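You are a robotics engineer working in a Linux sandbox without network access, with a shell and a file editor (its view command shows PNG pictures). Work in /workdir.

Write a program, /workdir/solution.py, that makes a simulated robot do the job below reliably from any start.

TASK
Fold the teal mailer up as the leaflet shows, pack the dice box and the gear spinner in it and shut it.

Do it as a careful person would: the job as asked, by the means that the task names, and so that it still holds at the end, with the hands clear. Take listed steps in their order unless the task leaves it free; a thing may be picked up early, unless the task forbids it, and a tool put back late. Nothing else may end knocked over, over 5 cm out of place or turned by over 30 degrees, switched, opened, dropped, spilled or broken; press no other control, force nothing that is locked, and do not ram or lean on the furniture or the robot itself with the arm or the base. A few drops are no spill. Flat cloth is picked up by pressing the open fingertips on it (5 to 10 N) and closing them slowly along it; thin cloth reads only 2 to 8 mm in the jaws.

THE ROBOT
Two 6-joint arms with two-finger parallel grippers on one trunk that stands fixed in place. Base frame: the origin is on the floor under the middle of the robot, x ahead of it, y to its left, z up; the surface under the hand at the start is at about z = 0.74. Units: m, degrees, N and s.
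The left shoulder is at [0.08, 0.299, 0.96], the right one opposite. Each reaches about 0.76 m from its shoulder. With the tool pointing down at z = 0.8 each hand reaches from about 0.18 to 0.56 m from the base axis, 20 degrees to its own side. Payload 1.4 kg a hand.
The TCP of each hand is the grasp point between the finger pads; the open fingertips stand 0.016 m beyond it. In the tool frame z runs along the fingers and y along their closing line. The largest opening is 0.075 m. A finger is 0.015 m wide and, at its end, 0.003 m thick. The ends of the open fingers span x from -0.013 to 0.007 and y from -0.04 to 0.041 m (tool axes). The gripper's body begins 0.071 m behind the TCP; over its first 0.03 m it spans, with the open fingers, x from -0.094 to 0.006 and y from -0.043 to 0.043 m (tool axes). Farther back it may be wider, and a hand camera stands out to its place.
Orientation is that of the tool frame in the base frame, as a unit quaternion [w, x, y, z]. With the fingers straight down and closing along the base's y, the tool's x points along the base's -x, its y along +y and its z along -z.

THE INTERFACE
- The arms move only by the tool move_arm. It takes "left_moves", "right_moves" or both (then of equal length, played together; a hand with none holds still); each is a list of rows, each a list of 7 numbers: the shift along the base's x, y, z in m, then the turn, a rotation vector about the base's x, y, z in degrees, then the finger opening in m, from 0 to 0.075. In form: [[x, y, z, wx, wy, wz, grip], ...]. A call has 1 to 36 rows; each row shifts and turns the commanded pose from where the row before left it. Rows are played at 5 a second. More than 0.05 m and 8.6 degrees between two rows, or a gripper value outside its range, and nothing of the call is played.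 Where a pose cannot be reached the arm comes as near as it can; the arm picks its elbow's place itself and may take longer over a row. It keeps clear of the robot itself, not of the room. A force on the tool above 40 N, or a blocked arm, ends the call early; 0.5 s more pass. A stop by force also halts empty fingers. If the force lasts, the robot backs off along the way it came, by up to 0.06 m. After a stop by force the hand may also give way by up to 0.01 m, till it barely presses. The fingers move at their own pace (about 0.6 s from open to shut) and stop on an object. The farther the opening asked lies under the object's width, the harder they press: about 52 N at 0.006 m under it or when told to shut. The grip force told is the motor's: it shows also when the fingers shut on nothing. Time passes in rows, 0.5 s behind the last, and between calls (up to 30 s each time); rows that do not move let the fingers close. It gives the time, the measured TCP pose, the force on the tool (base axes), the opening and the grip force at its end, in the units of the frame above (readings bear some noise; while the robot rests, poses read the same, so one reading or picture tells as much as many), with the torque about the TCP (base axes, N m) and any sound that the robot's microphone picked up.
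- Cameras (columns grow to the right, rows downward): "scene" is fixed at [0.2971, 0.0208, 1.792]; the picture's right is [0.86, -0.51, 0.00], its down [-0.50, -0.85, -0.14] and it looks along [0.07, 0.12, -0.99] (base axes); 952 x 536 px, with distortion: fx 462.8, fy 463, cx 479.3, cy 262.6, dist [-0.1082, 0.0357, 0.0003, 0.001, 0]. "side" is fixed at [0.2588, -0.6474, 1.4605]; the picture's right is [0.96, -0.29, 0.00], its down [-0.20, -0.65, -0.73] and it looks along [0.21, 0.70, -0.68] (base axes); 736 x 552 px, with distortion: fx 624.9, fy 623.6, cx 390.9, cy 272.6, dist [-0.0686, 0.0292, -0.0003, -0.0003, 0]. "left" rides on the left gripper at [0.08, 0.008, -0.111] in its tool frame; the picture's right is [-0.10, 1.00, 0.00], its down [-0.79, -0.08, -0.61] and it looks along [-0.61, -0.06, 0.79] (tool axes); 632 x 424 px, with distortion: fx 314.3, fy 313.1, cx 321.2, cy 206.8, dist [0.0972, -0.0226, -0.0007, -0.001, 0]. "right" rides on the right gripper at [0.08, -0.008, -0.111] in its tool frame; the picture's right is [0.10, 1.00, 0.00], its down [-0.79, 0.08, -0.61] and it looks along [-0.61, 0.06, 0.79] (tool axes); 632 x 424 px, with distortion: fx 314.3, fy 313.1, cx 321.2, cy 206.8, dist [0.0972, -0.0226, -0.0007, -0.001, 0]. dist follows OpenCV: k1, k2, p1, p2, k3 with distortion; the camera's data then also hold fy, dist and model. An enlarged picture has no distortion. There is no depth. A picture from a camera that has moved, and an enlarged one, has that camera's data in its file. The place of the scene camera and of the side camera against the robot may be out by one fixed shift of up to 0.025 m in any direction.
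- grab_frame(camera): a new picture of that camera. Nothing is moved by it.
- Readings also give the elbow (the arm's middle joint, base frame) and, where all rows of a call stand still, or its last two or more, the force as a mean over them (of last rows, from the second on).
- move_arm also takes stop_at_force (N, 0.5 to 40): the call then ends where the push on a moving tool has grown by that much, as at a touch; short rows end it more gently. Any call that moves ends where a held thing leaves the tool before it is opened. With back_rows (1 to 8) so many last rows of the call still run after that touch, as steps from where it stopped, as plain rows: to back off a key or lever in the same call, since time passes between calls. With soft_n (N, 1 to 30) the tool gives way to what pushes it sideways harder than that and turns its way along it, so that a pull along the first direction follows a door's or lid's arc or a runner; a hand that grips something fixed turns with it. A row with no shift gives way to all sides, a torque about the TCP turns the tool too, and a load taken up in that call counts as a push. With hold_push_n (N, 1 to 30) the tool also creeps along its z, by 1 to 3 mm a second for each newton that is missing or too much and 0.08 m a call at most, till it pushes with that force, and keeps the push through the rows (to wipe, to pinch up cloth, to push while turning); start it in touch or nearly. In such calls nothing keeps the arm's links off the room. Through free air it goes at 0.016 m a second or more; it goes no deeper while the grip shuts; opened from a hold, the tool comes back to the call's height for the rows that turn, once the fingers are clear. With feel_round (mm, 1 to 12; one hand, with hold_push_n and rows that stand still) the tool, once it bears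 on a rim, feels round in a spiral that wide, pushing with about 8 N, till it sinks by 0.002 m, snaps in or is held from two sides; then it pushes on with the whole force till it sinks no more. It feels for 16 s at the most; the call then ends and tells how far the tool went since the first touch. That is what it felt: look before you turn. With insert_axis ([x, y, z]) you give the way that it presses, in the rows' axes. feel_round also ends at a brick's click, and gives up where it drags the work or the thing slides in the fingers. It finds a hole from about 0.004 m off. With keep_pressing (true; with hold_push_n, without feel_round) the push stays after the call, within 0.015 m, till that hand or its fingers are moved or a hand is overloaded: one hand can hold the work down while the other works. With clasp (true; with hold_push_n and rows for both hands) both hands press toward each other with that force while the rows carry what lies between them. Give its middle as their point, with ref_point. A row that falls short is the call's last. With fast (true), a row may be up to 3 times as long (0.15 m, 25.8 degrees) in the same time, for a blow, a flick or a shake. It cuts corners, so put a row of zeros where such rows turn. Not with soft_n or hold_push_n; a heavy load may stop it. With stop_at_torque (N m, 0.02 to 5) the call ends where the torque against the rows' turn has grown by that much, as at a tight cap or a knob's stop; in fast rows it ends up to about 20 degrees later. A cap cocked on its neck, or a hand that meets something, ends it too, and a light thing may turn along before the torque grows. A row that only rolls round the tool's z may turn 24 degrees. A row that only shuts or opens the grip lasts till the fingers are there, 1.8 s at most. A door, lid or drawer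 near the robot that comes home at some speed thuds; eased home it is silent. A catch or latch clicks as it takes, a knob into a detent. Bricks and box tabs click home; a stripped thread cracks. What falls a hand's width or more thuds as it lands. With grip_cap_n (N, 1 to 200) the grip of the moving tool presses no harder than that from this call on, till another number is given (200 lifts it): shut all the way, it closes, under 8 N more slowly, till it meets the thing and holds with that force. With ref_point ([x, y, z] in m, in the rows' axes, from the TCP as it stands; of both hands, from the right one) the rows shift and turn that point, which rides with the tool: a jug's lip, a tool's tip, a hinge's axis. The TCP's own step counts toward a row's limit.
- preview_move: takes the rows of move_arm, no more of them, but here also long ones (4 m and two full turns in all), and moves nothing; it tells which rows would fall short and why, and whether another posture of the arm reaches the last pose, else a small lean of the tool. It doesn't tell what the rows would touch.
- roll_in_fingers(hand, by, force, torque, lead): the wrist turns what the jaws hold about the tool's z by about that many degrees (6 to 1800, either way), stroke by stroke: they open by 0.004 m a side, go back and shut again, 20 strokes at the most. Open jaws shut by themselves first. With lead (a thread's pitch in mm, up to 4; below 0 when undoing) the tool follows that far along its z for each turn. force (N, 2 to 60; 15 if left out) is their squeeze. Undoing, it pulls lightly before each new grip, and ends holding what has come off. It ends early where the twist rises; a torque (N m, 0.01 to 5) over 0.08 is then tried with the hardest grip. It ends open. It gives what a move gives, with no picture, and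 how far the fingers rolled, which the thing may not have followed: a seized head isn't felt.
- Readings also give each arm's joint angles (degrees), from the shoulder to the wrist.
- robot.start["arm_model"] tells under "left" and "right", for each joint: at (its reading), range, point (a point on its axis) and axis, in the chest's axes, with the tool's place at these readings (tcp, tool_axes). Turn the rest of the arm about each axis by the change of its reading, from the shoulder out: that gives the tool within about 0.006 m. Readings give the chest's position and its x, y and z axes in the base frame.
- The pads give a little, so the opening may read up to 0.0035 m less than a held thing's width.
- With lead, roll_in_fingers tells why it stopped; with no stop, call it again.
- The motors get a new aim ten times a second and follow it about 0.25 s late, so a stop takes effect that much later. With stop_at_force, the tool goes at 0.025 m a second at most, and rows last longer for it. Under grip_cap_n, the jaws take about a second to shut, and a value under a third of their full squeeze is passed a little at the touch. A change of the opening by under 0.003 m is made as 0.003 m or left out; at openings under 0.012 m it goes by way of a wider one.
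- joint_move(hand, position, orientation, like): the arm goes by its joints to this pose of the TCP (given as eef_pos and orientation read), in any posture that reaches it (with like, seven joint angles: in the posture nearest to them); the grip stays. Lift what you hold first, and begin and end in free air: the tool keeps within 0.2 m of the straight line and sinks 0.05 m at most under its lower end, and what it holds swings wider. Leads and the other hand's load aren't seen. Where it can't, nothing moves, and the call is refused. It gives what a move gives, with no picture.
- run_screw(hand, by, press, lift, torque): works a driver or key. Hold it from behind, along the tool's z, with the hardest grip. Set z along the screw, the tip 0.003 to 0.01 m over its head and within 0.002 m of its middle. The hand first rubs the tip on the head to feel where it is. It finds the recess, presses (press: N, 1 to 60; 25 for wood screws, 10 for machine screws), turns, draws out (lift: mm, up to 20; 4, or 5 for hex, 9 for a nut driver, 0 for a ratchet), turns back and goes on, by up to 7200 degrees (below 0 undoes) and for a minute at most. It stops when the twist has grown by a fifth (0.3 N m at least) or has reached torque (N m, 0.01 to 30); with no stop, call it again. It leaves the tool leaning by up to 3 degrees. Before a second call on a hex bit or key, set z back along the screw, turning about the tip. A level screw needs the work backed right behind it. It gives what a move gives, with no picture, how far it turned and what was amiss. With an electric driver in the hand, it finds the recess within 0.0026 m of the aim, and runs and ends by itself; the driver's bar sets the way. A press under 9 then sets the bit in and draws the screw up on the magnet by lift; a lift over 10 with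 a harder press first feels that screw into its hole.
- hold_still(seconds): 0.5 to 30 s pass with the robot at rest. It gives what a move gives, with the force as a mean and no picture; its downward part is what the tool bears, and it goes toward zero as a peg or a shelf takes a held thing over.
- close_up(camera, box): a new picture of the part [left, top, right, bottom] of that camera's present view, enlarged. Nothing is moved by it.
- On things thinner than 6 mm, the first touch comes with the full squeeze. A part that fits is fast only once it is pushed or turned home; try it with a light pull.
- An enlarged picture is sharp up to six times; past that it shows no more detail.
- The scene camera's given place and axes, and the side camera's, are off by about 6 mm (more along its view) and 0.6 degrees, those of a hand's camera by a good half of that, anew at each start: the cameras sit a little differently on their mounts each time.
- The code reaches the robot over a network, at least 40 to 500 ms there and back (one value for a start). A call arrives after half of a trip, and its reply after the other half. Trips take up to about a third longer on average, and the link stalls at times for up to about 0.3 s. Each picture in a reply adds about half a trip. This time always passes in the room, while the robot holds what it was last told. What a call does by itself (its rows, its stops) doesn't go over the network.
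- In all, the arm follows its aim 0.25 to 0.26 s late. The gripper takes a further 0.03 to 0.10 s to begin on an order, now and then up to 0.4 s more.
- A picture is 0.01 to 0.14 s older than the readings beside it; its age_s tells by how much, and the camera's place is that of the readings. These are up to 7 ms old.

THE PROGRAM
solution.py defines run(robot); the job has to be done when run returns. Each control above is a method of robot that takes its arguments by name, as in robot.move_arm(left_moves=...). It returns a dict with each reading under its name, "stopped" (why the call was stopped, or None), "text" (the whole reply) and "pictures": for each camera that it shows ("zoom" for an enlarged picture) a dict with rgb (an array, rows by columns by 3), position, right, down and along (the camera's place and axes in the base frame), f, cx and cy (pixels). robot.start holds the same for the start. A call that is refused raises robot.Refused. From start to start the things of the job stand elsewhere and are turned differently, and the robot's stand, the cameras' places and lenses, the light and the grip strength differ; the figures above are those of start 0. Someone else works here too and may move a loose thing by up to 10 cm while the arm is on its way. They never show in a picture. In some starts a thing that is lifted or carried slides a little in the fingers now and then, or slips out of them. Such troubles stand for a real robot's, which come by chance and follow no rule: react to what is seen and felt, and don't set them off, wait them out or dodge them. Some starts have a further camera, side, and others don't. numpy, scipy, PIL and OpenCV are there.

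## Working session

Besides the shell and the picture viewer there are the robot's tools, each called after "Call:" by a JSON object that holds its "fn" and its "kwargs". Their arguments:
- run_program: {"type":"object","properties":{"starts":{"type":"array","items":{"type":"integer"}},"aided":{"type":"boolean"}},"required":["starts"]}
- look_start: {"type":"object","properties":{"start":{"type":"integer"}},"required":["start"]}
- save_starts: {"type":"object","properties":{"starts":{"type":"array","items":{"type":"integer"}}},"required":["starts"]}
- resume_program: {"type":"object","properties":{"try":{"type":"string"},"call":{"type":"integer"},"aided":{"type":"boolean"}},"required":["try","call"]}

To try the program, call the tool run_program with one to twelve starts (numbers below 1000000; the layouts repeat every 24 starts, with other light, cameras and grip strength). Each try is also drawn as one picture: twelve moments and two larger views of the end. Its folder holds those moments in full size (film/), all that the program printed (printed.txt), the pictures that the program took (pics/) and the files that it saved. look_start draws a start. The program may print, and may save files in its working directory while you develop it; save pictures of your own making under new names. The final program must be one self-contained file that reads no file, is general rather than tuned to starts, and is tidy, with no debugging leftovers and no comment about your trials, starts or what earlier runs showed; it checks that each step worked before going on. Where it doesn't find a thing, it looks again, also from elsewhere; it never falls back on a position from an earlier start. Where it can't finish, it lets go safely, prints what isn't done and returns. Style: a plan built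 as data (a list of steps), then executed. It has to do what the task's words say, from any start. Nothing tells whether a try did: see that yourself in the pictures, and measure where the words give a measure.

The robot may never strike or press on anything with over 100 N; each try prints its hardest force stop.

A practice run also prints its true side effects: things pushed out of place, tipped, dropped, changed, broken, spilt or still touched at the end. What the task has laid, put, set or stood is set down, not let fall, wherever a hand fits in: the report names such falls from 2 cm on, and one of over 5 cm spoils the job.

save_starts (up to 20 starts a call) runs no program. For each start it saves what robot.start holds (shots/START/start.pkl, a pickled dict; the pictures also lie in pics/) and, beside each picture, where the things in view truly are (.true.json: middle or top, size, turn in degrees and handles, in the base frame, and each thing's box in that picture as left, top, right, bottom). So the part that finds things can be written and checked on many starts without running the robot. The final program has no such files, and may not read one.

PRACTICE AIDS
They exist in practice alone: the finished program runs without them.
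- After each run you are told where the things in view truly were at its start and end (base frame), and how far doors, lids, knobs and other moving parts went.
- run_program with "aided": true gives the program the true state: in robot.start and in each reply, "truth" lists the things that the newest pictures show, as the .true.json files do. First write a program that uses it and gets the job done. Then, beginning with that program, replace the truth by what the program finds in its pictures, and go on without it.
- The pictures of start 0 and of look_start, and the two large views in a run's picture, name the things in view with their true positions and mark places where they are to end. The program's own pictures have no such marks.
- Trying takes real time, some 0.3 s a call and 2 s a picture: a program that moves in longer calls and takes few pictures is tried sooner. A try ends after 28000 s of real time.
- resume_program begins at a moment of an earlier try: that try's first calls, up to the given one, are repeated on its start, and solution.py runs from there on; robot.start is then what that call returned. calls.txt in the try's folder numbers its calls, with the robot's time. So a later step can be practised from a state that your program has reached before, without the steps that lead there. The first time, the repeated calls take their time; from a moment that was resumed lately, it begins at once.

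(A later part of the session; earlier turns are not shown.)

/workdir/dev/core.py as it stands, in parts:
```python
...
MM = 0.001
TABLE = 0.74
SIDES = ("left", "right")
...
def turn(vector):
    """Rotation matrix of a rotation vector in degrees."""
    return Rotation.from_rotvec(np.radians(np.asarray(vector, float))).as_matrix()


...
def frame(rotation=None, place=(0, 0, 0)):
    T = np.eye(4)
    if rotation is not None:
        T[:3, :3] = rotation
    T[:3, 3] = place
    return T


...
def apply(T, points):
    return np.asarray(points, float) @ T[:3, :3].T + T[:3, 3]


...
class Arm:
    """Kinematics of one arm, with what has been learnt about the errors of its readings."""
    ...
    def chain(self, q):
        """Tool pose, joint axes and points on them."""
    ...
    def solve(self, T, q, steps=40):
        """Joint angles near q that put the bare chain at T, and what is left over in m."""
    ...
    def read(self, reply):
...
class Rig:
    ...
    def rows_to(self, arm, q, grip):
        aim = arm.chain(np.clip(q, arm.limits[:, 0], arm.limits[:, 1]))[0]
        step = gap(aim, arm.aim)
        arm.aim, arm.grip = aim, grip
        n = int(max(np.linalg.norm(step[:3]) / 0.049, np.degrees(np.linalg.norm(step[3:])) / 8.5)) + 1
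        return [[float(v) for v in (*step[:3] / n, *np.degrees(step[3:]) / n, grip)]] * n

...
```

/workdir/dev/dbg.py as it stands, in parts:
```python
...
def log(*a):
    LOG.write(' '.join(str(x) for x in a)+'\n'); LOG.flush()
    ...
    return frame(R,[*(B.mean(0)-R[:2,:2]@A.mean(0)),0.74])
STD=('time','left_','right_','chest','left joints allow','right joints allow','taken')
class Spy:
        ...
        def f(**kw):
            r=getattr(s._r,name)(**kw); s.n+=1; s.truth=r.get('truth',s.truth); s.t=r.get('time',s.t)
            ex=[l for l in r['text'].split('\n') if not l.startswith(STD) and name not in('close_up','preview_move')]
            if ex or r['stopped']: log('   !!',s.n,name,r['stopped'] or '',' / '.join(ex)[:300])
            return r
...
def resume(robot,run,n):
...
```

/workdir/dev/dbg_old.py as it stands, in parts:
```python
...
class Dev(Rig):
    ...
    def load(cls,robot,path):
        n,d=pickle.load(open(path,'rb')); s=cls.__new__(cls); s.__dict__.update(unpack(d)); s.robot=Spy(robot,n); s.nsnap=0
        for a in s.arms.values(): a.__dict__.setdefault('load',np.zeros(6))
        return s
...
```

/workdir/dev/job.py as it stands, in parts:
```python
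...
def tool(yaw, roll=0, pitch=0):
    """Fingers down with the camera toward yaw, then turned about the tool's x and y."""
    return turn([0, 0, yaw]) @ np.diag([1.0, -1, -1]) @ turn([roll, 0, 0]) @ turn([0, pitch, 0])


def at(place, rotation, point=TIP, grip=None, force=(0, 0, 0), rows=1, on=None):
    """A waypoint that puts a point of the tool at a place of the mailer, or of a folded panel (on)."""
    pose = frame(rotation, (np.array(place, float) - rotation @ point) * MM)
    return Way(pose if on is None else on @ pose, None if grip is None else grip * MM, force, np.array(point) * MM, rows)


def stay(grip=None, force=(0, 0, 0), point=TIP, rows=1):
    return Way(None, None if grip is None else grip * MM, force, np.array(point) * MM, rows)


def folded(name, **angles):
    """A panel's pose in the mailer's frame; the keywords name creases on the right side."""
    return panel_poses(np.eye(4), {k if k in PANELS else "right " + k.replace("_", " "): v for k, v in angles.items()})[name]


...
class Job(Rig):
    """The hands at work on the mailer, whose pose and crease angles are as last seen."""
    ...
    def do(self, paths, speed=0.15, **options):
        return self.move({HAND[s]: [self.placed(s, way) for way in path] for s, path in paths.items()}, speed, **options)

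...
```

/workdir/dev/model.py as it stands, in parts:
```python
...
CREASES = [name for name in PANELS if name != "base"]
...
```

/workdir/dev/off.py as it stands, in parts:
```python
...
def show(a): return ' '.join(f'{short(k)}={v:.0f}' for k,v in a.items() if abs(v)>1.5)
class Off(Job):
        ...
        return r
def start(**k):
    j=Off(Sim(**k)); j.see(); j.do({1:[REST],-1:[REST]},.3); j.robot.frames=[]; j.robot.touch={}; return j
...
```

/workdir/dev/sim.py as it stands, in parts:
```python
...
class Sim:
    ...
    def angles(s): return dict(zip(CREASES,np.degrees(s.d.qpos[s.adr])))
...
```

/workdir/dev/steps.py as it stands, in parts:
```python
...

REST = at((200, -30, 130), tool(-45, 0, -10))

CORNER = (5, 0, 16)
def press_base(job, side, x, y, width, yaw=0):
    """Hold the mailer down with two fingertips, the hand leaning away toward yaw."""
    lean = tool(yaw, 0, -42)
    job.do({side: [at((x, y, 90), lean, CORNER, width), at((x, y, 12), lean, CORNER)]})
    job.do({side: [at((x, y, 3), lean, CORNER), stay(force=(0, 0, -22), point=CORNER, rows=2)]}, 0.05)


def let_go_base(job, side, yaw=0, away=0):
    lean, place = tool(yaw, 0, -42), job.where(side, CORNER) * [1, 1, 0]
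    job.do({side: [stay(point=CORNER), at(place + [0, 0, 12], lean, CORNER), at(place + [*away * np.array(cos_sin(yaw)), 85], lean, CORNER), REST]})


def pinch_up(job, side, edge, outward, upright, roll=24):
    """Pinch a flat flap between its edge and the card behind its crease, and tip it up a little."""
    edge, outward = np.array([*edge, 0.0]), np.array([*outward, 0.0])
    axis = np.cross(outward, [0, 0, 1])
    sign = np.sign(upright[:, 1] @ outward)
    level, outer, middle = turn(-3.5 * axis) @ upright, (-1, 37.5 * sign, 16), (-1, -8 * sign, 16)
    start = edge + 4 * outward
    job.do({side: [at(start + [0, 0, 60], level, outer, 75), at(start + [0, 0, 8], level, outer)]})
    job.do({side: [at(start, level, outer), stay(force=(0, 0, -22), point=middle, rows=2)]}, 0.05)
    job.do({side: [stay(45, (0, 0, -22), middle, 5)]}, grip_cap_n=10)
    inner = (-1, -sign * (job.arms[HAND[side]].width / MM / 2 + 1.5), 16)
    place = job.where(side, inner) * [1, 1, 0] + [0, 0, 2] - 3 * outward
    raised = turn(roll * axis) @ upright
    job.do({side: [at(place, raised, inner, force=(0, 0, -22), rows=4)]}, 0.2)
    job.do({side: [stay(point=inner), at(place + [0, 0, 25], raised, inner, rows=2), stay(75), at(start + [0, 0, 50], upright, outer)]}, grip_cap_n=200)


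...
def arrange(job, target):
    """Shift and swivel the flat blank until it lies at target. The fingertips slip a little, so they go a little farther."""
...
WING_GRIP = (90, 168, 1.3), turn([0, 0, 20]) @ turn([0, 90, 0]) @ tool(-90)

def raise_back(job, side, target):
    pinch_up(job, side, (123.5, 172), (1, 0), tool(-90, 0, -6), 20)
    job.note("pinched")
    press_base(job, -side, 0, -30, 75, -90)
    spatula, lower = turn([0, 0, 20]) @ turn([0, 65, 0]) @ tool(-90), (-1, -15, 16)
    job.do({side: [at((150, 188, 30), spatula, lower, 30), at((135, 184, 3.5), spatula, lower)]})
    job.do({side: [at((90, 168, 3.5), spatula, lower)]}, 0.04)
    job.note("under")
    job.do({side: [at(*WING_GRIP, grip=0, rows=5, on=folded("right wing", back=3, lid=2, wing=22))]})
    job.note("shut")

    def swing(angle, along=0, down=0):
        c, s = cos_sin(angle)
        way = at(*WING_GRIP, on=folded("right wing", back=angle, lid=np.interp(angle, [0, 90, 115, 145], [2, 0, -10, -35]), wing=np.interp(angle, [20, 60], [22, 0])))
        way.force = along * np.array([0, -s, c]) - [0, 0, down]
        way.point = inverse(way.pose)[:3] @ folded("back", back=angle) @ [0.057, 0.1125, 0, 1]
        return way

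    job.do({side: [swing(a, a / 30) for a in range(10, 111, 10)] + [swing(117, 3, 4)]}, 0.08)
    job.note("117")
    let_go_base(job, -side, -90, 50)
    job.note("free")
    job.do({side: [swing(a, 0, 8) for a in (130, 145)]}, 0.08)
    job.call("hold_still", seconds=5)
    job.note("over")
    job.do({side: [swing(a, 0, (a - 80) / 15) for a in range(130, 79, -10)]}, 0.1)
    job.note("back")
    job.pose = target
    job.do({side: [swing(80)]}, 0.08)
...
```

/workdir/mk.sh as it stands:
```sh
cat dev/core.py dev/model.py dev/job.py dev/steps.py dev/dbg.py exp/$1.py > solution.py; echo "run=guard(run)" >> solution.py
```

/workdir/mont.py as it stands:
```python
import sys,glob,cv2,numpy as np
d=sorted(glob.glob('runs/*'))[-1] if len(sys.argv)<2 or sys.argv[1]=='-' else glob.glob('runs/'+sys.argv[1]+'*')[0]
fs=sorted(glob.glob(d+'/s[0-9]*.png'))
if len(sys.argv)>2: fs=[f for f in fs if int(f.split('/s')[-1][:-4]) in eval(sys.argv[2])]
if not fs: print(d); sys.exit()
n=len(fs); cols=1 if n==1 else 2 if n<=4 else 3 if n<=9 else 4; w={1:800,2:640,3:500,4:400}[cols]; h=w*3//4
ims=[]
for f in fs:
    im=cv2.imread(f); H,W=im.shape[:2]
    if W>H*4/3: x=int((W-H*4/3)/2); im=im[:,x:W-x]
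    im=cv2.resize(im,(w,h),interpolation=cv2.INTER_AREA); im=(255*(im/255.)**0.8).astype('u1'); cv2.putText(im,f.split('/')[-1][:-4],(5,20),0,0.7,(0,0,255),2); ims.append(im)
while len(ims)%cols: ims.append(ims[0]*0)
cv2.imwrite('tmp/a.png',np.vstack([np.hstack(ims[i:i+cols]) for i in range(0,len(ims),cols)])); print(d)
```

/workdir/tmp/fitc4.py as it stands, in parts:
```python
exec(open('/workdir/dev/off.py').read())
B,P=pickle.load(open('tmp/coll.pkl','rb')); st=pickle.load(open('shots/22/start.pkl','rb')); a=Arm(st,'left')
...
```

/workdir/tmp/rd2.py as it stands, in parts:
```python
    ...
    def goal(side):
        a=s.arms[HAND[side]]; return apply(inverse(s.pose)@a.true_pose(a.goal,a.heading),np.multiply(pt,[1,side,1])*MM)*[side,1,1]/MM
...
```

Call:
{"fn": "resume_program", "kwargs": {"try": "010_start22", "call": 39, "aided": true}}

```text
start 22: the program ran to its end; ended at 134 s after 40 calls; force stops 2, the hardest at 40 N; side effects: none; picture: runs/032_start22/film.png
truly, at the start (base frame, m): teal mailer middle [0.38, 0.037, 0.741], turned -85.0 degrees; dice box middle [0.351, -0.26, 0.749], turned 95.0 degrees; teal mailer inside top [0.384, 0.037, 0.743], turned -85.0 degrees; gear spinner middle [0.537, 0.261, 0.748], turned 26.0 degrees; teal mailer right inner wall middle [0.397, -0.143, 0.741], turned to -0.0 degrees (shut 90.0, open 0.0); teal mailer right wall top middle [0.394, -0.11, 0.741], turned to -0.0 degrees (shut 90.0, open 0.0); teal mailer right outer wall middle [0.391, -0.076, 0.741], turned to -0.0 degrees (shut 90.0, open 0.0); teal mailer right front ear middle [0.309, -0.072, 0.741], turned to -0.0 degrees (shut 90.0, open 0.0); teal mailer right back ear middle [0.47, -0.058, 0.741], turned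 to 0.0 degrees (shut 90.0, open 0.0); teal mailer front wall middle [0.299, 0.03, 0.741], turned to 0.0 degrees (shut 90.0, open 0.0); teal mailer right lid wing middle [0.551, -0.042, 0.741], turned to 0.0 degrees (shut 90.0, open 0.0); teal mailer back wall middle [0.462, 0.045, 0.741], turned to -0.0 degrees (shut 90.0, open 0.0); teal mailer lid middle [0.542, 0.052, 0.741], turned to -0.0 degrees (shut 90.0, open 0.0); teal mailer left inner wall middle [0.364, 0.217, 0.741], turned to -0.0 degrees (shut 90.0, open 0.0); teal mailer left front ear middle [0.291, 0.132, 0.741], turned to -0.0 degrees (shut 90.0, open 0.0); teal mailer left outer wall middle [0.37, 0.151, 0.741], turned to -0.0 degrees (shut 90.0, open 0.0)
truly, at the end (base frame, m): teal mailer middle [0.431, 0.003, 0.741], turned -90.0 degrees; dice box middle [0.347, -0.272, 0.749], turned 92.0 degrees; teal mailer inside top [0.435, 0.003, 0.743], turned -90.0 degrees; gear spinner middle [0.537, 0.261, 0.748], turned 26.0 degrees; teal mailer left lid wing middle [0.536, 0.097, 0.839], turned to 0.0 degrees (shut 90.0, open 0.0); teal mailer left back ear middle [0.497, 0.105, 0.767], turned to 0.0 degrees (shut 90.0, open 0.0); teal mailer right inner wall middle [0.43, -0.178, 0.742], turned to 0.1 degrees (shut 90.0, open 0.0); teal mailer left inner wall middle [0.431, 0.184, 0.742], turned to -0.0 degrees (shut 90.0, open 0.0); teal mailer left wall top middle [0.431, 0.151, 0.742], turned to 0.1 degrees (shut 90.0, open 0.0); teal mailer right wall top middle [0.43, -0.145, 0.742], turned to 0.2 degrees (shut 90.0, open 0.0); teal mailer left outer wall middle [0.431, 0.117, 0.742], turned to 0.3 degrees (shut 90.0, open 0.0); teal mailer right outer wall middle [0.43, -0.111, 0.742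], turned to 0.4 degrees (shut 90.0, open 0.0); teal mailer right lid wing middle [0.533, -0.092, 0.84], turned to 5.9 degrees (shut 90.0, open 0.0); teal mailer lid middle [0.535, 0.003, 0.839], turned to 1.1 degrees (shut 90.0, open 0.0); teal mailer right back ear middle [0.496, -0.1, 0.767], turned to 0.1 degrees (shut 90.0, open 0.0); teal mailer right front ear middle [0.35, -0.099, 0.743], turned to 1.3 degrees (shut 90.0, open 0.0)
truly, parts that move: teal mailer right inner wall turns from 90 (shut) to 0 (open) degrees: -0 at the start, -0 to 0.1 on the way, 0.1 at the end; teal mailer right wall top turns from 90 (shut) to 0 (open) degrees: -0 at the start, -0 to 0.2 on the way, 0.2 at the end; teal mailer right outer wall turns from 90 (shut) to 0 (open) degrees: -0 at the start, -0 to 1.7 on the way, 0.4 at the end; teal mailer right front ear turns from 90 (shut) to 0 (open) degrees: -0 at the start, -0 to 1.3 on the way, 1.3 at the end; teal mailer right back ear turns from 90 (shut) to 0 (open) degrees: 0 at the start, 0 to 0.1 on the way, 0.1 at the end; teal mailer front wall turns from 90 (shut) to 0 (open) degrees: 0 at the start, 0 to 1.2 on the way, 1.2 at the end; teal mailer right lid wing turns from 90 (shut) to 0 (open) degrees: 0 at the start, -1.9 to 25.2 on the way, 5.9 at the end; teal mailer back wall turns from 90 (shut) to 0 (open) degrees: -0 at the start, -0.1 to 100.3 on the way, 75.3 at the end
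```

```bash
cd /workdir && d=$(python3 mont.py) && cut -c1-200 $d/log.txt
```

```text
[45] 67s arranged [ 0.384 -0.004] -82:  | d[0. 0.] -0 z[(0, 0)] R[ 306. -159.  159.] [-0. -0.  1.] w75 L[348. -67. 161.] [ 0.  0. -1.] w0
[50] 76s arranged [ 0.396 -0.009] -108:  | d[-0.  0.] 0 z[(1, 0)] R[345. -22. 160.] [-0.  0. -2.] w0 L[ 287. -224.  160.] [-1.  0. -1.] w0
[55] 86s arranged [ 0.394 -0.009] -122:  | d[ 0. -0.] 0 z[(0, 0)] R[339.  65. 160.] [-0. -1. -1.] w0 L[ 223. -286.  160.] [-1.  2. -1.] w0
[57] 89s seen:  | d[-0.  0.] -0 z[(0, 0)] R[201. -30. 128.] [ 2. -0.  1.] w0 L[198. -33. 131.] [ 0. -3. -1.] w0
   !! 59 move_arm stopped in row 3 (right hand): the force on the tool passed its limit at 40 N (the readings are from after the stop); the commanded pose is now the measured one stops so far: 1, the 
   !! 60 move_arm  stops so far: 1, the hardest at 40 N
   !! 61 move_arm  stops so far: 1, the hardest at 40 N
   !! 62 move_arm  stops so far: 1, the hardest at 40 N
[62] 98s pinched: rw=6 | d[-0.  0.] 1 z[(1, 0)] R[ 89. 171.  48.] [-2.  2. -0.] w75 L[198. -32. 132.] [0. 0. 0.] w0
   !! 63 move_arm  stops so far: 1, the hardest at 40 N
   !! 64 move_arm  left hand out of reach, approached as far as the arm can: row 5 (row 5: the arm would meet the robot's body; short by 0.02 m and 4.0 degrees) / stops so far: 1, the hardest at 40 N
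   !! 65 move_arm  stops so far: 1, the hardest at 40 N
   !! 66 move_arm stopped in row 6 (left hand): the force on the tool passed its limit at 40 N (the readings are from after the stop); the commanded pose is now the measured one stops so far: 2, the h
[66] 108s under: rw=12 | d[-2. -1.] 2 z[(1, 0)] R[ 97. 171.  11.] [-0. -1.  1.] w30 L[ -3. -30.  11.] [ 0. -0.  1.] w75
     snap 1 right rw=12
   !! 68 move_arm  stops so far: 2, the hardest at 40 N
[68] 110s shut: rw=22 lid=3 | d[-7. -3.] 2 z[(1, 0)] R[ 92. 168.  16.] [1. 1. 0.] w2 L[ -2. -34.   8.] [-0.  1.  2.] w75
   !! 69 move_arm  stops so far: 2, the hardest at 40 N
[69] 114s 117: rw=2 back=100 lid=4 | d[-18. -30.] 5 z[(1, 0)] R[ 90.   1. 114.] [ 4.  1. 10.] w2 L[ -1. -34.   9.] [-0.  0.  1.] w75
     snap 2 side rw=2 back=100 lid=4
   !! 71 move_arm  stops so far: 2, the hardest at 40 N
[71] 118s free: rw=-2 ro=2 lid=4 back=100 | d[-23. -23.] -0 z[(3, 2)] R[ 90.   2. 114.] [1. 1. 8.] w2 L[201. -30. 130.] [ 2. -4.  1.] w75
   !! 72 move_arm  stops so far: 2, the hardest at 40 N
   !! 73 hold_still  stops so far: 2, the hardest at 40 N
[73] 125s over: rw=10 | d[-21. -34.] 10 z[(1, 0)] R[ 85. -16. 107.] [ 2. -2. 12.] w2 L[202. -30. 131.] [ 0. -2.  0.] w75
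     snap 3 side rw=10
   !! 75 move_arm  stops so far: 2, the hardest at 40 N
[75] 127s back: rw=4 lid=4 back=76 | d[-13. -13.] 4 z[(1, 1)] R[ 90.  70. 116.] [-0. -1.  1.] w2 L[202. -30. 131.] [ 0. -2. -0.] w75
   !! 76 move_arm  stops so far: 2, the hardest at 40 N
[76] 129s carried: rw=3 lid=4 back=75 | d[-11.  -8.] 3 z[(2, 1)] R[ 89.  69. 118.] [-1. -5.  2.] w2 L[178.  34. 131.] [-0. -2. -0.] w75
   !! 77 move_arm  stops so far: 2, the hardest at 40 N
[77] 133s done: rw=6 | d[-10. -11.] 1 z[(0, 0)] R[200. -30. 130.] [ 1. -3. -1.] w40 L[178.  35. 131.] [-1. -2.  1.] w75
     snap 4 side rw=6
[79] 133s end: rw=6 | d[ 0. -0.] 0 z[(0, 0)] R[210. -23. 130.] [ 1. -3. -1.] w40 L[167.  48. 131.] [-1. -2.  1.] w75
```

View /workdir/tmp/a.png

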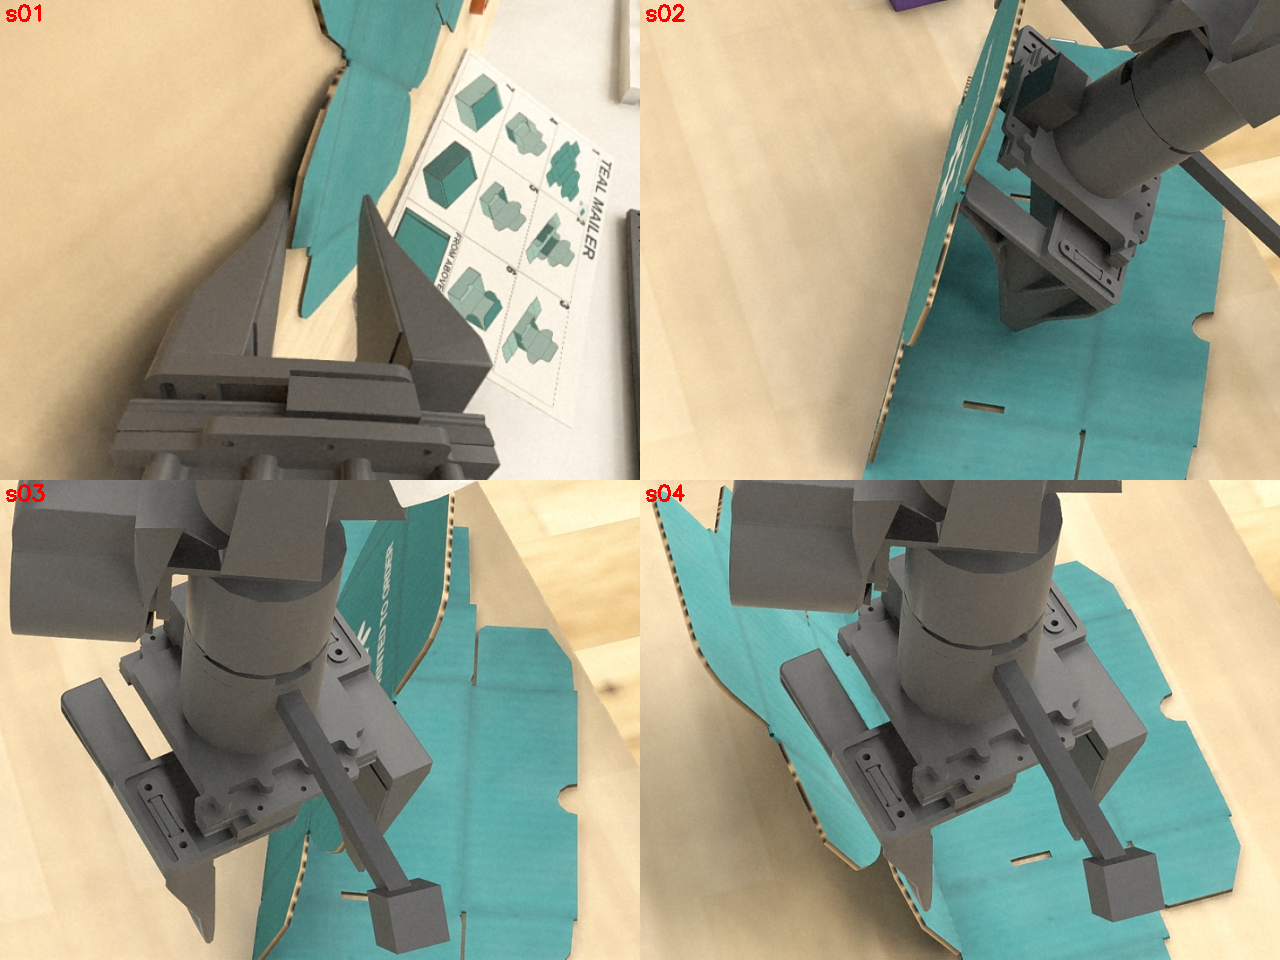

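```bash
cd /workdir && python3 - <<'E'
s=open('dev/off.py').read()
s=s.replace("def start(**k):","""def _rows_to(s,arm,q,grip):
    r=Job.rows_to(s,arm,q,grip); P=apply(arm.aim,np.array([[85,0,-118],[0,0,16],[-94,43,-80],[-94,-43,-80],[0,60,-70],[0,-60,-70]])*MM)
    c=(np.linalg.norm(np.maximum(P[:,[0,2]]-[.165,.86],0),axis=1)-[.027,0,0,0,0,0]).min(); s.body=min(getattr(s,'body',9),c); return r
Off.rows_to=_rows_to
_note=Off.note
def _n(s,tag):
    if getattr(s,'body',9)<.025 and not s.quiet: print('   BODY margin',round(s.body*1000))
    s.body=9; _note(s,tag)
Off.note=_n
def place(x,y,yaw): return frame(turn([0,0,yaw]),[x,y,TABLE])
def start(**k):""")
open('dev/off.py','w').write(s)
s=open('dev/dbg.py').read()
s=s.replace("STD=('time',","STD=('stops so far','time',")
open('dev/dbg.py','w').write(s)
s=open('dev/steps.py').read()
s=s.replace("stay(force=(0, 0, -22), point=CORNER, rows=2)","stay(force=(0, 0, -15), point=CORNER, rows=3)")
s=s.replace("job.do({side: [at(start, level, outer), stay(force=(0, 0, -22), point=middle, rows=2)]}, 0.05)","job.do({side: [at(start + [0, 0, 1], level, outer), stay(force=(0, 0, -22), point=middle, rows=4)]}, 0.05)").replace("-22)","-19)")
s=s.replace("press_base(job, -side, 0, -30, 75, -90)","press_base(job, -side, 5, -36, 55, -65)").replace("let_go_base(job, -side, -90, 50)","let_go_base(job, -side, -65, 50)")
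s=s.replace("swing(117, 3, 4)","swing(114, 3, 4)").replace("range(10, 111, 10)","range(10, 101, 10)")
open('dev/steps.py','w').write(s)
E
cat > tmp/s2.py <<'E'
exec(open('/workdir/dev/off.py').read())
pinch_up=lambda *a:0
j=start(pose=(.39,-.01,-122),angles={'right wing':7}); raise_back(j,1,place(.44,0,-90))
E
python3 tmp/s2.py
```

```text
[0] pinched: rw=7 | d[-0.  0. -0.] [-0.  0. -0.] R[200. -31. 130.] L[198. -30. 129.]
       
[44] under: back=4 rw=11 | d[-0.  0. -0.] [ 0. -0.  0.] R[ 85. 166.  16.] L[  1. -34.   7.]
       L.m0~base:7.7 L.p0~base:11.2 R.m0~table:0.3 R.m1~rwing:0.8
[52] shut: back=4 lid=3 rw=21 | d[ 0.  0. -0.] [ 0. -0. -0.] R[ 85. 166.  16.] L[  1. -34.   7.]
       L.m0~base:9.2 L.p0~base:9.1 R.m0~rwing:30.1 R.m1~rwing:23.4 R.p0~rwing:26.7 R.p1~rwing:27.5
[75] 117: back=117 lid=-13 rw=-2 | d[ 2. -0. -0.] [ 0.  0. -1.] R[ 87.   9. 109.] L[  0. -34.   7.]
       L.m0~base:8.7 L.p0~base:12.7 L.p2~lid:1.3 R.m0~rwing:37.9 R.m1~rwing:25.0 R.p0~rwing:35.8 R.p1~rwing:31.8
[92] free: back=122 lid=-19 rw=-4 | d[ 4. -5.  1.] [ 0.  1. -1.] R[ 91.   1. 106.] L[202. -31. 130.]
       L.m0~base:4.1 L.p0~base:8.9 R.m0~rwing:37.6 R.m1~rwing:23.6 R.p0~rwing:24.0 R.p1~rwing:31.8
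   near limit right [ 35.  24. 172. -86.  75. -26.]
   BODY margin 15
[123] over: back=141 lid=-30 lbe=-8 rfe=2 rbe=-8 rw=-2 ro=2 | d[ 3. -5.  3.] [ 0.  2. -1.] R[ 92. -20.  90.] L[202. -31. 130.]
       R.m0~rwing:37.5 R.m1~rwing:23.3 R.p0~rwing:24.4 R.p1~rwing:30.6 base~lback ear:38.2 base~rback ear:38.2 lback ear~louter:7.9 rback ear~router:7.8
[134] back: back=77 lid=3 lbe=-6 rfe=2 rbe=-6 ro=2 | d[ 3. -0.  2.] [ 1.  1. -1.] R[ 91.  72. 115.] L[202. -31. 130.]
       R.m0~rwing:30.4 R.m1~rwing:25.9 R.p0~rwing:26.0 R.p1~rwing:28.0 base~lback ear:3.0 base~rback ear:2.9
[144] carried: front=2 back=76 lid=3 lbe=-6 rfe=2 rbe=-6 rw=-2 ro=2 | d[1. 0. 1.] [ 1.  0. -2.] R[ 90.  72. 115.] L[178.  31. 130.]
       R.m0~rwing:29.7 R.m1~rwing:28.7 R.p0~rwing:26.0 R.p1~rwing:33.4
[164] done: back=73 lid=-2 lbe=-6 rfe=2 rbe=-6 rw=-2 ro=2 | d[ 1. -0. -0.] [-0.  0. -2.] R[199. -31. 130.] L[178.  31. 130.]
       R.m0~rwing:0.2
```

```bash
cd /workdir && cat >> dev/off.py <<'E'
class Dry(Job):
    "kinematics only: margins of the aims to joint limits and body"
    def __init__(s,pose,angles={}):
        st=pickle.load(open('/workdir/shots/22/start.pkl','rb')); s.arms={h:Arm(st,h) for h in SIDES}; s.pose=place(*pose); s.angles={c:angles.get(c,0) for c in CREASES}; s.m={}; s.tag='0'
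        for h,sg in(('left',1),('right',-1)): a=s.arms[h]; a.aim=frame(np.diag([-1.,1,-1]),[.3,sg*.33,.95]); a.q=a.goal=a.solve(a.aim,a.q0,200)[0]
        s.do({1:[REST],-1:[REST]}); s.m={}
    def rows_to(s,arm,q,grip):
        r=_rows_to(s,arm,q,grip); m=np.degrees(np.minimum(q-arm.limits[:,0],arm.limits[:,1]-q)); k=arm.side[0]
        for key,v in[(k+str(j+1),m[j]) for j in range(6)]+[('body',s.body*1000)]:
            if v<s.m.get(key,(999,))[0]: s.m[key]=(v,s.tag)
        s.body=9; return r
    def play(s,rows,**k):
        for h in rows: a=s.arms[h]; a.q=a.goal.copy(); a.width=max(a.grip,.003) if a.grip!=.045 else .064; a.reading=a.chain(a.q)[0]
        return True
    def call(s,*a,**k): pass
    def see(s,*a,**k): pass
    def settle(s,*a,**k): pass
    def note(s,tag): s.tag=tag
def dry(f,pose,angles={},lim=15):
    j=Dry(pose,angles)
    try: f(j); e=''
    except OutOfReach as x: e=f'OUT after {j.tag}: {x}'
    print(pose,' '.join(f'{k}:{v:.0f}>{t}' for k,(v,t) in j.m.items() if v<(30 if k=='body' else lim)),e)
E
cat > tmp/s2.py <<'E'
exec(open('/workdir/dev/off.py').read())
print(np.degrees(Dry((.4,0,0)).arms['left'].limits).T)
for p in[(x,y,a) for x in(.38,.40) for y in(-.02,.02,.06) for a in(-112,-120,-128)]: dry(lambda j:raise_back(j,1,place(.44,0,-90)),p)
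E
python3 tmp/s2.py
```

```text
Traceback (most recent call last):
  File "/workdir/tmp/s2.py", line 2, in <module>
    print(np.degrees(Dry((.4,0,0)).arms['left'].limits).T)
                     ~~~^^^^^^^^^^
  File "<string>", line 41, in __init__
  File "job", line 44, in do
  File "core", line 440, in move
  File "core", line 393, in rows
offline.OutOfReach: the right hand cannot reach [ 0.506 -0.128  0.906]
```

```bash
cd /workdir && sed -i 's/s.do({1:\[REST\],-1:\[REST\]}); s.m={}/P=s.pose; s.pose=place(.42,0,-90); s.do({1:[REST],-1:[REST]}); s.m={}; s.pose=P/' dev/off.py && python3 tmp/s2.py
```

```text
[[-148.  -88.    2.  -88.    2. -118.]
 [ 173.  118.  175.   88.  178.  118.]]
(0.38, -0.02, -112)  OUT after 0: the right hand cannot reach [ 0.507 -0.157  0.768]
(0.38, -0.02, -120) r3:-1>free r4:4>carried body:18>free 
(0.38, -0.02, -128) r3:-2>free r4:11>0 body:4>free OUT after free: the right hand cannot reach [ 0.3   -0.091  0.833]
(0.38, 0.02, -112) r3:14>0 r4:5>0 OUT after 0: the right hand cannot reach [ 0.507 -0.117  0.768]
(0.38, 0.02, -120)  OUT after 0: the right hand cannot reach [ 0.487 -0.134  0.768]
(0.38, 0.02, -128) r3:4>free r4:4>carried body:-4>free 
(0.38, 0.06, -112) r4:10>0 OUT after 0: the right hand cannot reach [ 0.506 -0.08   0.766]
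(0.38, 0.06, -120) r4:9>0 OUT after 0: the right hand cannot reach [ 0.487 -0.094  0.768]
(0.38, 0.06, -128)  OUT after 0: the right hand cannot reach [ 0.464 -0.107  0.768]
(0.4, -0.02, -112)  OUT after 0: the right hand cannot reach [ 0.526 -0.16   0.766]
(0.4, -0.02, -120)  OUT after 0: the right hand cannot reach [ 0.507 -0.174  0.768]
(0.4, -0.02, -128) r3:1>free r4:4>carried body:7>free 
(0.4, 0.02, -112) r3:14>0 r4:8>0 OUT after 0: the right hand cannot reach [ 0.526 -0.12   0.766]
(0.4, 0.02, -120) r4:9>0 OUT after 0: the right hand cannot reach [ 0.507 -0.134  0.768]
(0.4, 0.02, -128)  OUT after 0: the right hand cannot reach [ 0.484 -0.147  0.768]
(0.4, 0.06, -112)  OUT after 0: the right hand cannot reach [ 0.525 -0.083  0.764]
(0.4, 0.06, -120)  OUT after 0: the right hand cannot reach [ 0.505 -0.097  0.766]
(0.4, 0.06, -128) r4:13>0 OUT after 0: the right hand cannot reach [ 0.484 -0.107  0.768]
```

```bash
cd /workdir && python3 - <<'E'
s=open('dev/steps.py').read()
a=s.index('    job.do({side: [swing(a, a / 30)')
s=s[:a]+'''    job.do({side: [swing(a, a / 30) for a in (*range(10, 91, 10), 75, 60, 48)]}, 0.08)
    job.note("half")
    let_go_base(job, -side, -65)
    job.pose = target
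    job.do({side: [swing(50)]}, 0.08)
    job.note("carried")
    press_base(job, -side, 5, -36, 55, -65)
    job.do({side: [swing(a, a / 30) for a in range(60, 101, 10)] + [swing(114, 3, 4)]}, 0.08)
    job.note("117")
    let_go_base(job, -side, -65, 50)
    job.note("free")
    job.do({side: [swing(a, 0, 8) for a in (130, 145)]}, 0.08)
    job.call("hold_still", seconds=5)
    job.note("over")
    job.do({side: [swing(a, 0, (a - 80) / 15) for a in range(130, 79, -10)]}, 0.1)
    job.note("back")
    job.do({side: [stay(40, rows=3), at((165, 195, 1.3), WING_GRIP[1], on=folded("lid", back=80)), at((220, 20, 130), tool(-20, 0, -50)), REST]})
    job.note("done")
'''
s=s.replace("tool(-90, 0, -6), 20)","tool(-90, 0, -10), 18)")
open('dev/steps.py','w').write(s)
E
cat > tmp/s2.py <<'E'
exec(open('/workdir/dev/off.py').read())
for p in[(x,y,a) for x in(.35,.37,.39) for y in(-.06,-.02) for a in(-112,-120,-128)]: dry(lambda j:raise_back(j,1,place(.44,0,-90)),p)
E
python3 tmp/s2.py
```

```text
(0.35, -0.06, -112) r4:10>pinched r5:14>shut body:-18>pinched OUT after half: the right hand cannot reach [ 0.553 -0.116  0.836]
(0.35, -0.06, -120) r3:11>shut body:-2>pinched OUT after half: the right hand cannot reach [ 0.552 -0.116  0.836]
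(0.35, -0.06, -128) r3:3>shut body:18>pinched OUT after half: the right hand cannot reach [ 0.552 -0.116  0.836]
(0.35, -0.02, -112) r3:11>half r4:6>half body:-21>pinched OUT after half: the right hand cannot reach [ 0.566 -0.105  0.837]
(0.35, -0.02, -120) r3:10>shut r4:6>half body:-4>pinched OUT after half: the right hand cannot reach [ 0.566 -0.105  0.837]
(0.35, -0.02, -128) r3:3>shut r4:9>half body:16>pinched OUT after half: the right hand cannot reach [ 0.566 -0.105  0.837]
(0.37, -0.06, -112) r4:4>pinched r5:14>shut body:-1>pinched OUT after half: the right hand cannot reach [ 0.553 -0.117  0.836]
(0.37, -0.06, -120) body:16>pinched OUT after half: the right hand cannot reach [ 0.553 -0.117  0.836]
(0.37, -0.06, -128) r3:7>shut r4:6>half OUT after half: the right hand cannot reach [ 0.566 -0.105  0.837]
(0.37, -0.02, -112) r3:11>half r4:6>half body:-4>pinched OUT after half: the right hand cannot reach [ 0.566 -0.105  0.837]
(0.37, -0.02, -120) r3:11>half r4:6>half body:13>pinched OUT after half: the right hand cannot reach [ 0.566 -0.105  0.837]
(0.37, -0.02, -128) r3:8>shut r4:13>half OUT after half: the right hand cannot reach [ 0.566 -0.105  0.837]
(0.39, -0.06, -112) body:16>pinched OUT after pinched: the right hand cannot reach [ 0.507 -0.278  0.79 ]
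(0.39, -0.06, -120)  OUT after half: the right hand cannot reach [ 0.553 -0.118  0.836]
(0.39, -0.06, -128) r3:11>shut r4:6>half OUT after half: the right hand cannot reach [ 0.566 -0.105  0.837]
(0.39, -0.02, -112) r3:11>half r4:4>0 body:13>pinched OUT after half: the right hand cannot reach [ 0.566 -0.105  0.837]
(0.39, -0.02, -120) r4:12>half OUT after half: the right hand cannot reach [ 0.566 -0.105  0.837]
(0.39, -0.02, -128) r3:12>shut OUT after half: the right hand cannot reach [ 0.566 -0.105  0.837]
```

```bash
cd /workdir && python3 - <<'E'
s=open('dev/steps.py').read()
s=s.replace("def raise_back(job, side, target):","def raise_back(job, side, midway, target):").replace('''    job.pose = target
    job.do({side: [swing(50)]}, 0.08)''','''    job.pose = midway
    job.do({side: [swing(50)]}, 0.08)''').replace('''    job.note("back")
''','''    job.note("back")
    job.pose = target
    job.do({side: [swing(80)]}, 0.08)
    job.note("there")
''').replace("at((165, 195, 1.3), WING_GRIP[1], on","at((150, 190, 1.3), WING_GRIP[1], on")
open('dev/steps.py','w').write(s)
E
cat > tmp/s2.py <<'E'
exec(open('/workdir/dev/off.py').read())
for p in[(x,y,a) for x in(.42,.45) for y in(-.02,.03) for a in(-110,-118,-126)]: print(p,end=' '); dry(lambda j:raise_back(j,1,place(*p),place(.44,0,-90)),(.385,-.045,-121))
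E
python3 tmp/s2.py
```

```text
(0.42, -0.02, -110) (0.385, -0.045, -121) r3:13>free r4:11>there r5:15>carried 
(0.42, -0.02, -118) (0.385, -0.045, -121) r3:8>free r4:11>there 
(0.42, -0.02, -126) (0.385, -0.045, -121) r3:5>free r4:11>there body:29>free 
(0.42, 0.03, -110) (0.385, -0.045, -121) r4:11>there 
(0.42, 0.03, -118) (0.385, -0.045, -121) r3:13>free r4:11>there 
(0.42, 0.03, -126) (0.385, -0.045, -121) r3:12>free r4:11>there 
(0.45, -0.02, -110) (0.385, -0.045, -121) r4:11>there r5:15>carried 
(0.45, -0.02, -118) (0.385, -0.045, -121) r3:14>free r4:11>there 
(0.45, -0.02, -126) (0.385, -0.045, -121) r3:11>free r4:11>there l4:5>117 
(0.45, 0.03, -110) (0.385, -0.045, -121) r4:11>there 
(0.45, 0.03, -118) (0.385, -0.045, -121) r4:11>there 
(0.45, 0.03, -126) (0.385, -0.045, -121) r4:11>there l4:10>117 
```

```bash
cd /workdir && cat > exp/f1.py <<'E'
def run(robot):
    j=resume(robot,'032',55); j.see()
    arrange(j,place(.385,-.045,-121)); j.do({1:[REST],-1:[REST]},.2); j.see(); j.note('seen')
    j.snaps=[('under','right'),('half','side'),('117','side'),('over','side'),('over','left'),('done','side')]
    raise_back(j,1,place(.435,.02,-114),place(.44,0,-90)); j.see(); j.note('end'); log(show(j.angles))
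E
python3 - <<'E'
s=open('/workdir/dev/steps.py').read()
s=s.replace("REST = at((200, -30, 130), tool(-45, 0, -10))","REST = at((240, -50, 130), tool(-45, 0, -10))")
open('/workdir/dev/steps.py','w').write(s)
E
sh mk.sh f1; cat > tmp/s2.py <<'E'
exec(open('/workdir/dev/off.py').read())
dry(lambda j:(j.do({1:[REST],-1:[REST]}),raise_back(j,1,place(.435,.02,-114),place(.44,0,-90))),(.385,-.045,-121))
E
python3 tmp/s2.py
```

```text
(0.385, -0.045, -121) r4:11>there 
```

Call:
{"fn": "resume_program", "kwargs": {"try": "032_start22", "call": 55, "aided": true}}

```text
start 22: the program ran to its end; ended at 164 s after 37 calls; force stops 0; side effects: none; picture: runs/033_start22/film.png
truly, at the start (base frame, m): teal mailer middle [0.38, 0.037, 0.741], turned -85.0 degrees; dice box middle [0.351, -0.26, 0.749], turned 95.0 degrees; teal mailer inside top [0.384, 0.037, 0.743], turned -85.0 degrees; gear spinner middle [0.537, 0.261, 0.748], turned 26.0 degrees; teal mailer right inner wall middle [0.397, -0.143, 0.741], turned to -0.0 degrees (shut 90.0, open 0.0); teal mailer right wall top middle [0.394, -0.11, 0.741], turned to -0.0 degrees (shut 90.0, open 0.0); teal mailer right outer wall middle [0.391, -0.076, 0.741], turned to -0.0 degrees (shut 90.0, open 0.0); teal mailer right front ear middle [0.309, -0.072, 0.741], turned to -0.0 degrees (shut 90.0, open 0.0); teal mailer right back ear middle [0.47, -0.058, 0.741], turned to 0.0 degrees (shut 90.0, open 0.0); teal mailer front wall middle [0.299, 0.03, 0.741], turned to 0.0 degrees (shut 90.0, open 0.0); teal mailer right lid wing middle [0.551, -0.042, 0.741], turned to 0.0 degrees (shut 90.0, open 0.0); teal mailer back wall middle [0.462, 0.045, 0.741], turned to -0.0 degrees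 (shut 90.0, open 0.0); teal mailer lid middle [0.542, 0.052, 0.741], turned to -0.0 degrees (shut 90.0, open 0.0); teal mailer left inner wall middle [0.364, 0.217, 0.741], turned to -0.0 degrees (shut 90.0, open 0.0); teal mailer left front ear middle [0.291, 0.132, 0.741], turned to -0.0 degrees (shut 90.0, open 0.0); teal mailer left outer wall middle [0.37, 0.151, 0.741], turned to -0.0 degrees (shut 90.0, open 0.0)
truly, at the end (base frame, m): teal mailer middle [0.446, -0.009, 0.742], turned -88.0 degrees; dice box middle [0.351, -0.275, 0.749], turned 90.0 degrees; teal mailer inside top [0.45, -0.009, 0.743], turned -88.0 degrees; gear spinner middle [0.537, 0.261, 0.748], turned 26.0 degrees; teal mailer right inner wall middle [0.451, -0.19, 0.743], turned to 0.1 degrees (shut 90.0, open 0.0); teal mailer left inner wall middle [0.44, 0.172, 0.742], turned to -0.0 degrees (shut 90.0, open 0.0); teal mailer left lid wing middle [0.528, 0.088, 0.847], turned to 0.0 degrees (shut 90.0, open 0.0); teal mailer right wall top middle [0.45, -0.157, 0.742], turned to 0.2 degrees (shut 90.0, open 0.0); teal mailer left wall top middle [0.441, 0.139, 0.742], turned to 0.1 degrees (shut 90.0, open 0.0); teal mailer left back ear middle [0.502, 0.095, 0.77], turned to -0.9 degrees (shut 90.0, open 0.0); teal mailer right front ear middle [0.368, -0.114, 0.742], turned to 0.9 degrees (shut 90.0, open 0.0); teal mailer right outer wall middle [0.449, -0.123, 0.742], turned to 0.7 degrees (shut 90.0, open 0.0); teal mailer left outer wall middle [0.442, 0.105, 0.742], turned to -0.0 degrees (shut 90.0, open 0.0); teal mailer right lid wing middle [0.531, -0.101, 0.848], turned to 6.0 degrees (shut 90.0, open 0.0); teal mailer right back ear middle [0.508, -0.11, 0.77],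 turned to -0.9 degrees (shut 90.0, open 0.0); teal mailer left front ear middle [0.362, 0.091, 0.742], turned to 0.1 degrees (shut 90.0, open 0.0)
truly, parts that move: teal mailer right inner wall turns from 90 (shut) to 0 (open) degrees: -0 at the start, -0 to 0.1 on the way, 0.1 at the end; teal mailer right wall top turns from 90 (shut) to 0 (open) degrees: -0 at the start, -0 to 0.2 on the way, 0.2 at the end; teal mailer right outer wall turns from 90 (shut) to 0 (open) degrees: -0 at the start, -0 to 0.9 on the way, 0.7 at the end; teal mailer right front ear turns from 90 (shut) to 0 (open) degrees: -0 at the start, -0 to 0.9 on the way, 0.9 at the end; teal mailer right back ear turns from 90 (shut) to 0 (open) degrees: 0 at the start, -0.9 to 0.1 on the way, -0.9 at the end; teal mailer front wall turns from 90 (shut) to 0 (open) degrees: 0 at the start, 0 to 1.3 on the way, 1 at the end; teal mailer right lid wing turns from 90 (shut) to 0 (open) degrees: 0 at the start, 0 to 23.8 on the way, 6 at the end; teal mailer back wall turns from 90 (shut) to 0 (open) degrees: -0 at the start, -0 to 134.9 on the way, 85.5 at the end
```

```bash
cd /workdir && d=$(python3 mont.py) && cut -c1-200 $d/log.txt
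```

```text
[61] 95s arranged [ 0.386 -0.044] -121:  | d[0. 0.] 0 z[(1, 0)] R[304.  49. 160.] [-1.  0. -0.] w0 L[ 261. -294.  160.] [-1.  1. -0.] w0
   !! 62 move_arm  right hand out of reach, approached as far as the arm can: row 10 (row 10: the arm would meet the robot's body; short by 0.011 m and 2.0 degrees)
[63] 98s seen:  | d[ 0. -0.] 0 z[(1, 0)] R[253. -29. 138.] [-0.  2.  2.] w0 L[241. -73. 131.] [ 0. -1. -1.] w0
[68] 114s pinched: rw=5 | d[-1. -1.] 0 z[(1, 0)] R[ 90. 172.  49.] [-2.  2. -0.] w75 L[241. -73. 131.] [-0. -1.  0.] w0
[72] 123s under: rw=13 back=2 | d[-2. -1.] 1 z[(0, 0)] R[ 87. 165.  12.] [ 1.  3. -2.] w30 L[ -0. -30.   9.] [ 1.  1. 15.] w55
     snap 1 right rw=13 back=2
[74] 125s shut: rw=22 lid=3 back=3 | d[-1. -1.] 0 z[(0, 0)] R[ 88. 166.  14.] [ 1. -1.  0.] w2 L[ -0. -30.   9.] [ 1.  1. 16.] w55
[75] 130s half: rw=7 lid=-2 back=50 | d[-1. -2.] 0 z[(1, 0)] R[ 91. 125.  89.] [ 0. -0. -1.] w2 L[ -0. -30.   9.] [ 0.  0. 14.] w55
     snap 2 side rw=7 lid=-2 back=50
[78] 136s carried: rw=6 lid=3 back=46 | d[-0. -1.] -0 z[(2, 2)] R[ 90. 124.  91.] [ 2. -2.  1.] w2 L[163. -37. 129.] [ 1. -3.  0.] w55
[81] 143s 117: back=111 lid=-6 | d[-0. -0.] 0 z[(0, 0)] R[ 91.  12. 109.] [-0.  3.  4.] w2 L[ -1. -29.   7.] [-0.  0. 17.] w55
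     snap 3 side back=111 lid=-6
[83] 147s free: lid=-6 back=111 | d[-1. -1.] 0 z[(0, 0)] R[ 91.  12. 109.] [1. 2. 5.] w2 L[238. -50. 127.] [ 0. -0.  0.] w55
[85] 154s over: rw=4 lid=-22 back=135 | d[-4. -4.] 4 z[(0, 0)] R[ 89. -14.  92.] [ 1. -2. 10.] w2 L[239. -50. 127.] [ 1. -1.  0.] w55
     snap 4 side rw=4 lid=-22 back=135
     snap 5 left rw=4 lid=-22 back=135
[88] 157s back: rw=4 lid=-6 back=86 | d[3. 1.] 4 z[(2, 1)] R[ 90.  72. 116.] [-0. -1.  1.] w2 L[239. -50. 127.] [ 1. -3. -0.] w55
[89] 159s there: rw=4 lid=-6 back=86 | d[1. 5.] 3 z[(2, 1)] R[ 89.  72. 117.] [-1. -5.  0.] w2 L[259.  46. 127.] [-0. -2.  0.] w55
[90] 163s done: rw=6 | d[1. 5.] 3 z[(1, 0)] R[241. -49. 128.] [ 1. -2. -1.] w40 L[259.  46. 127.] [ 1. -2.  0.] w55
     snap 6 side rw=6
[92] 163s end: rw=6 | d[-0.  0.] -0 z[(1, 0)] R[236. -66. 128.] [ 0. -3. -1.] w40 L[257.  55. 127.] [ 1. -2.  0.] w55
back=86 lid=-6 rw=6
```

```bash
cd /workdir
python3 mont.py 033
```

```text
runs/033_start22
```

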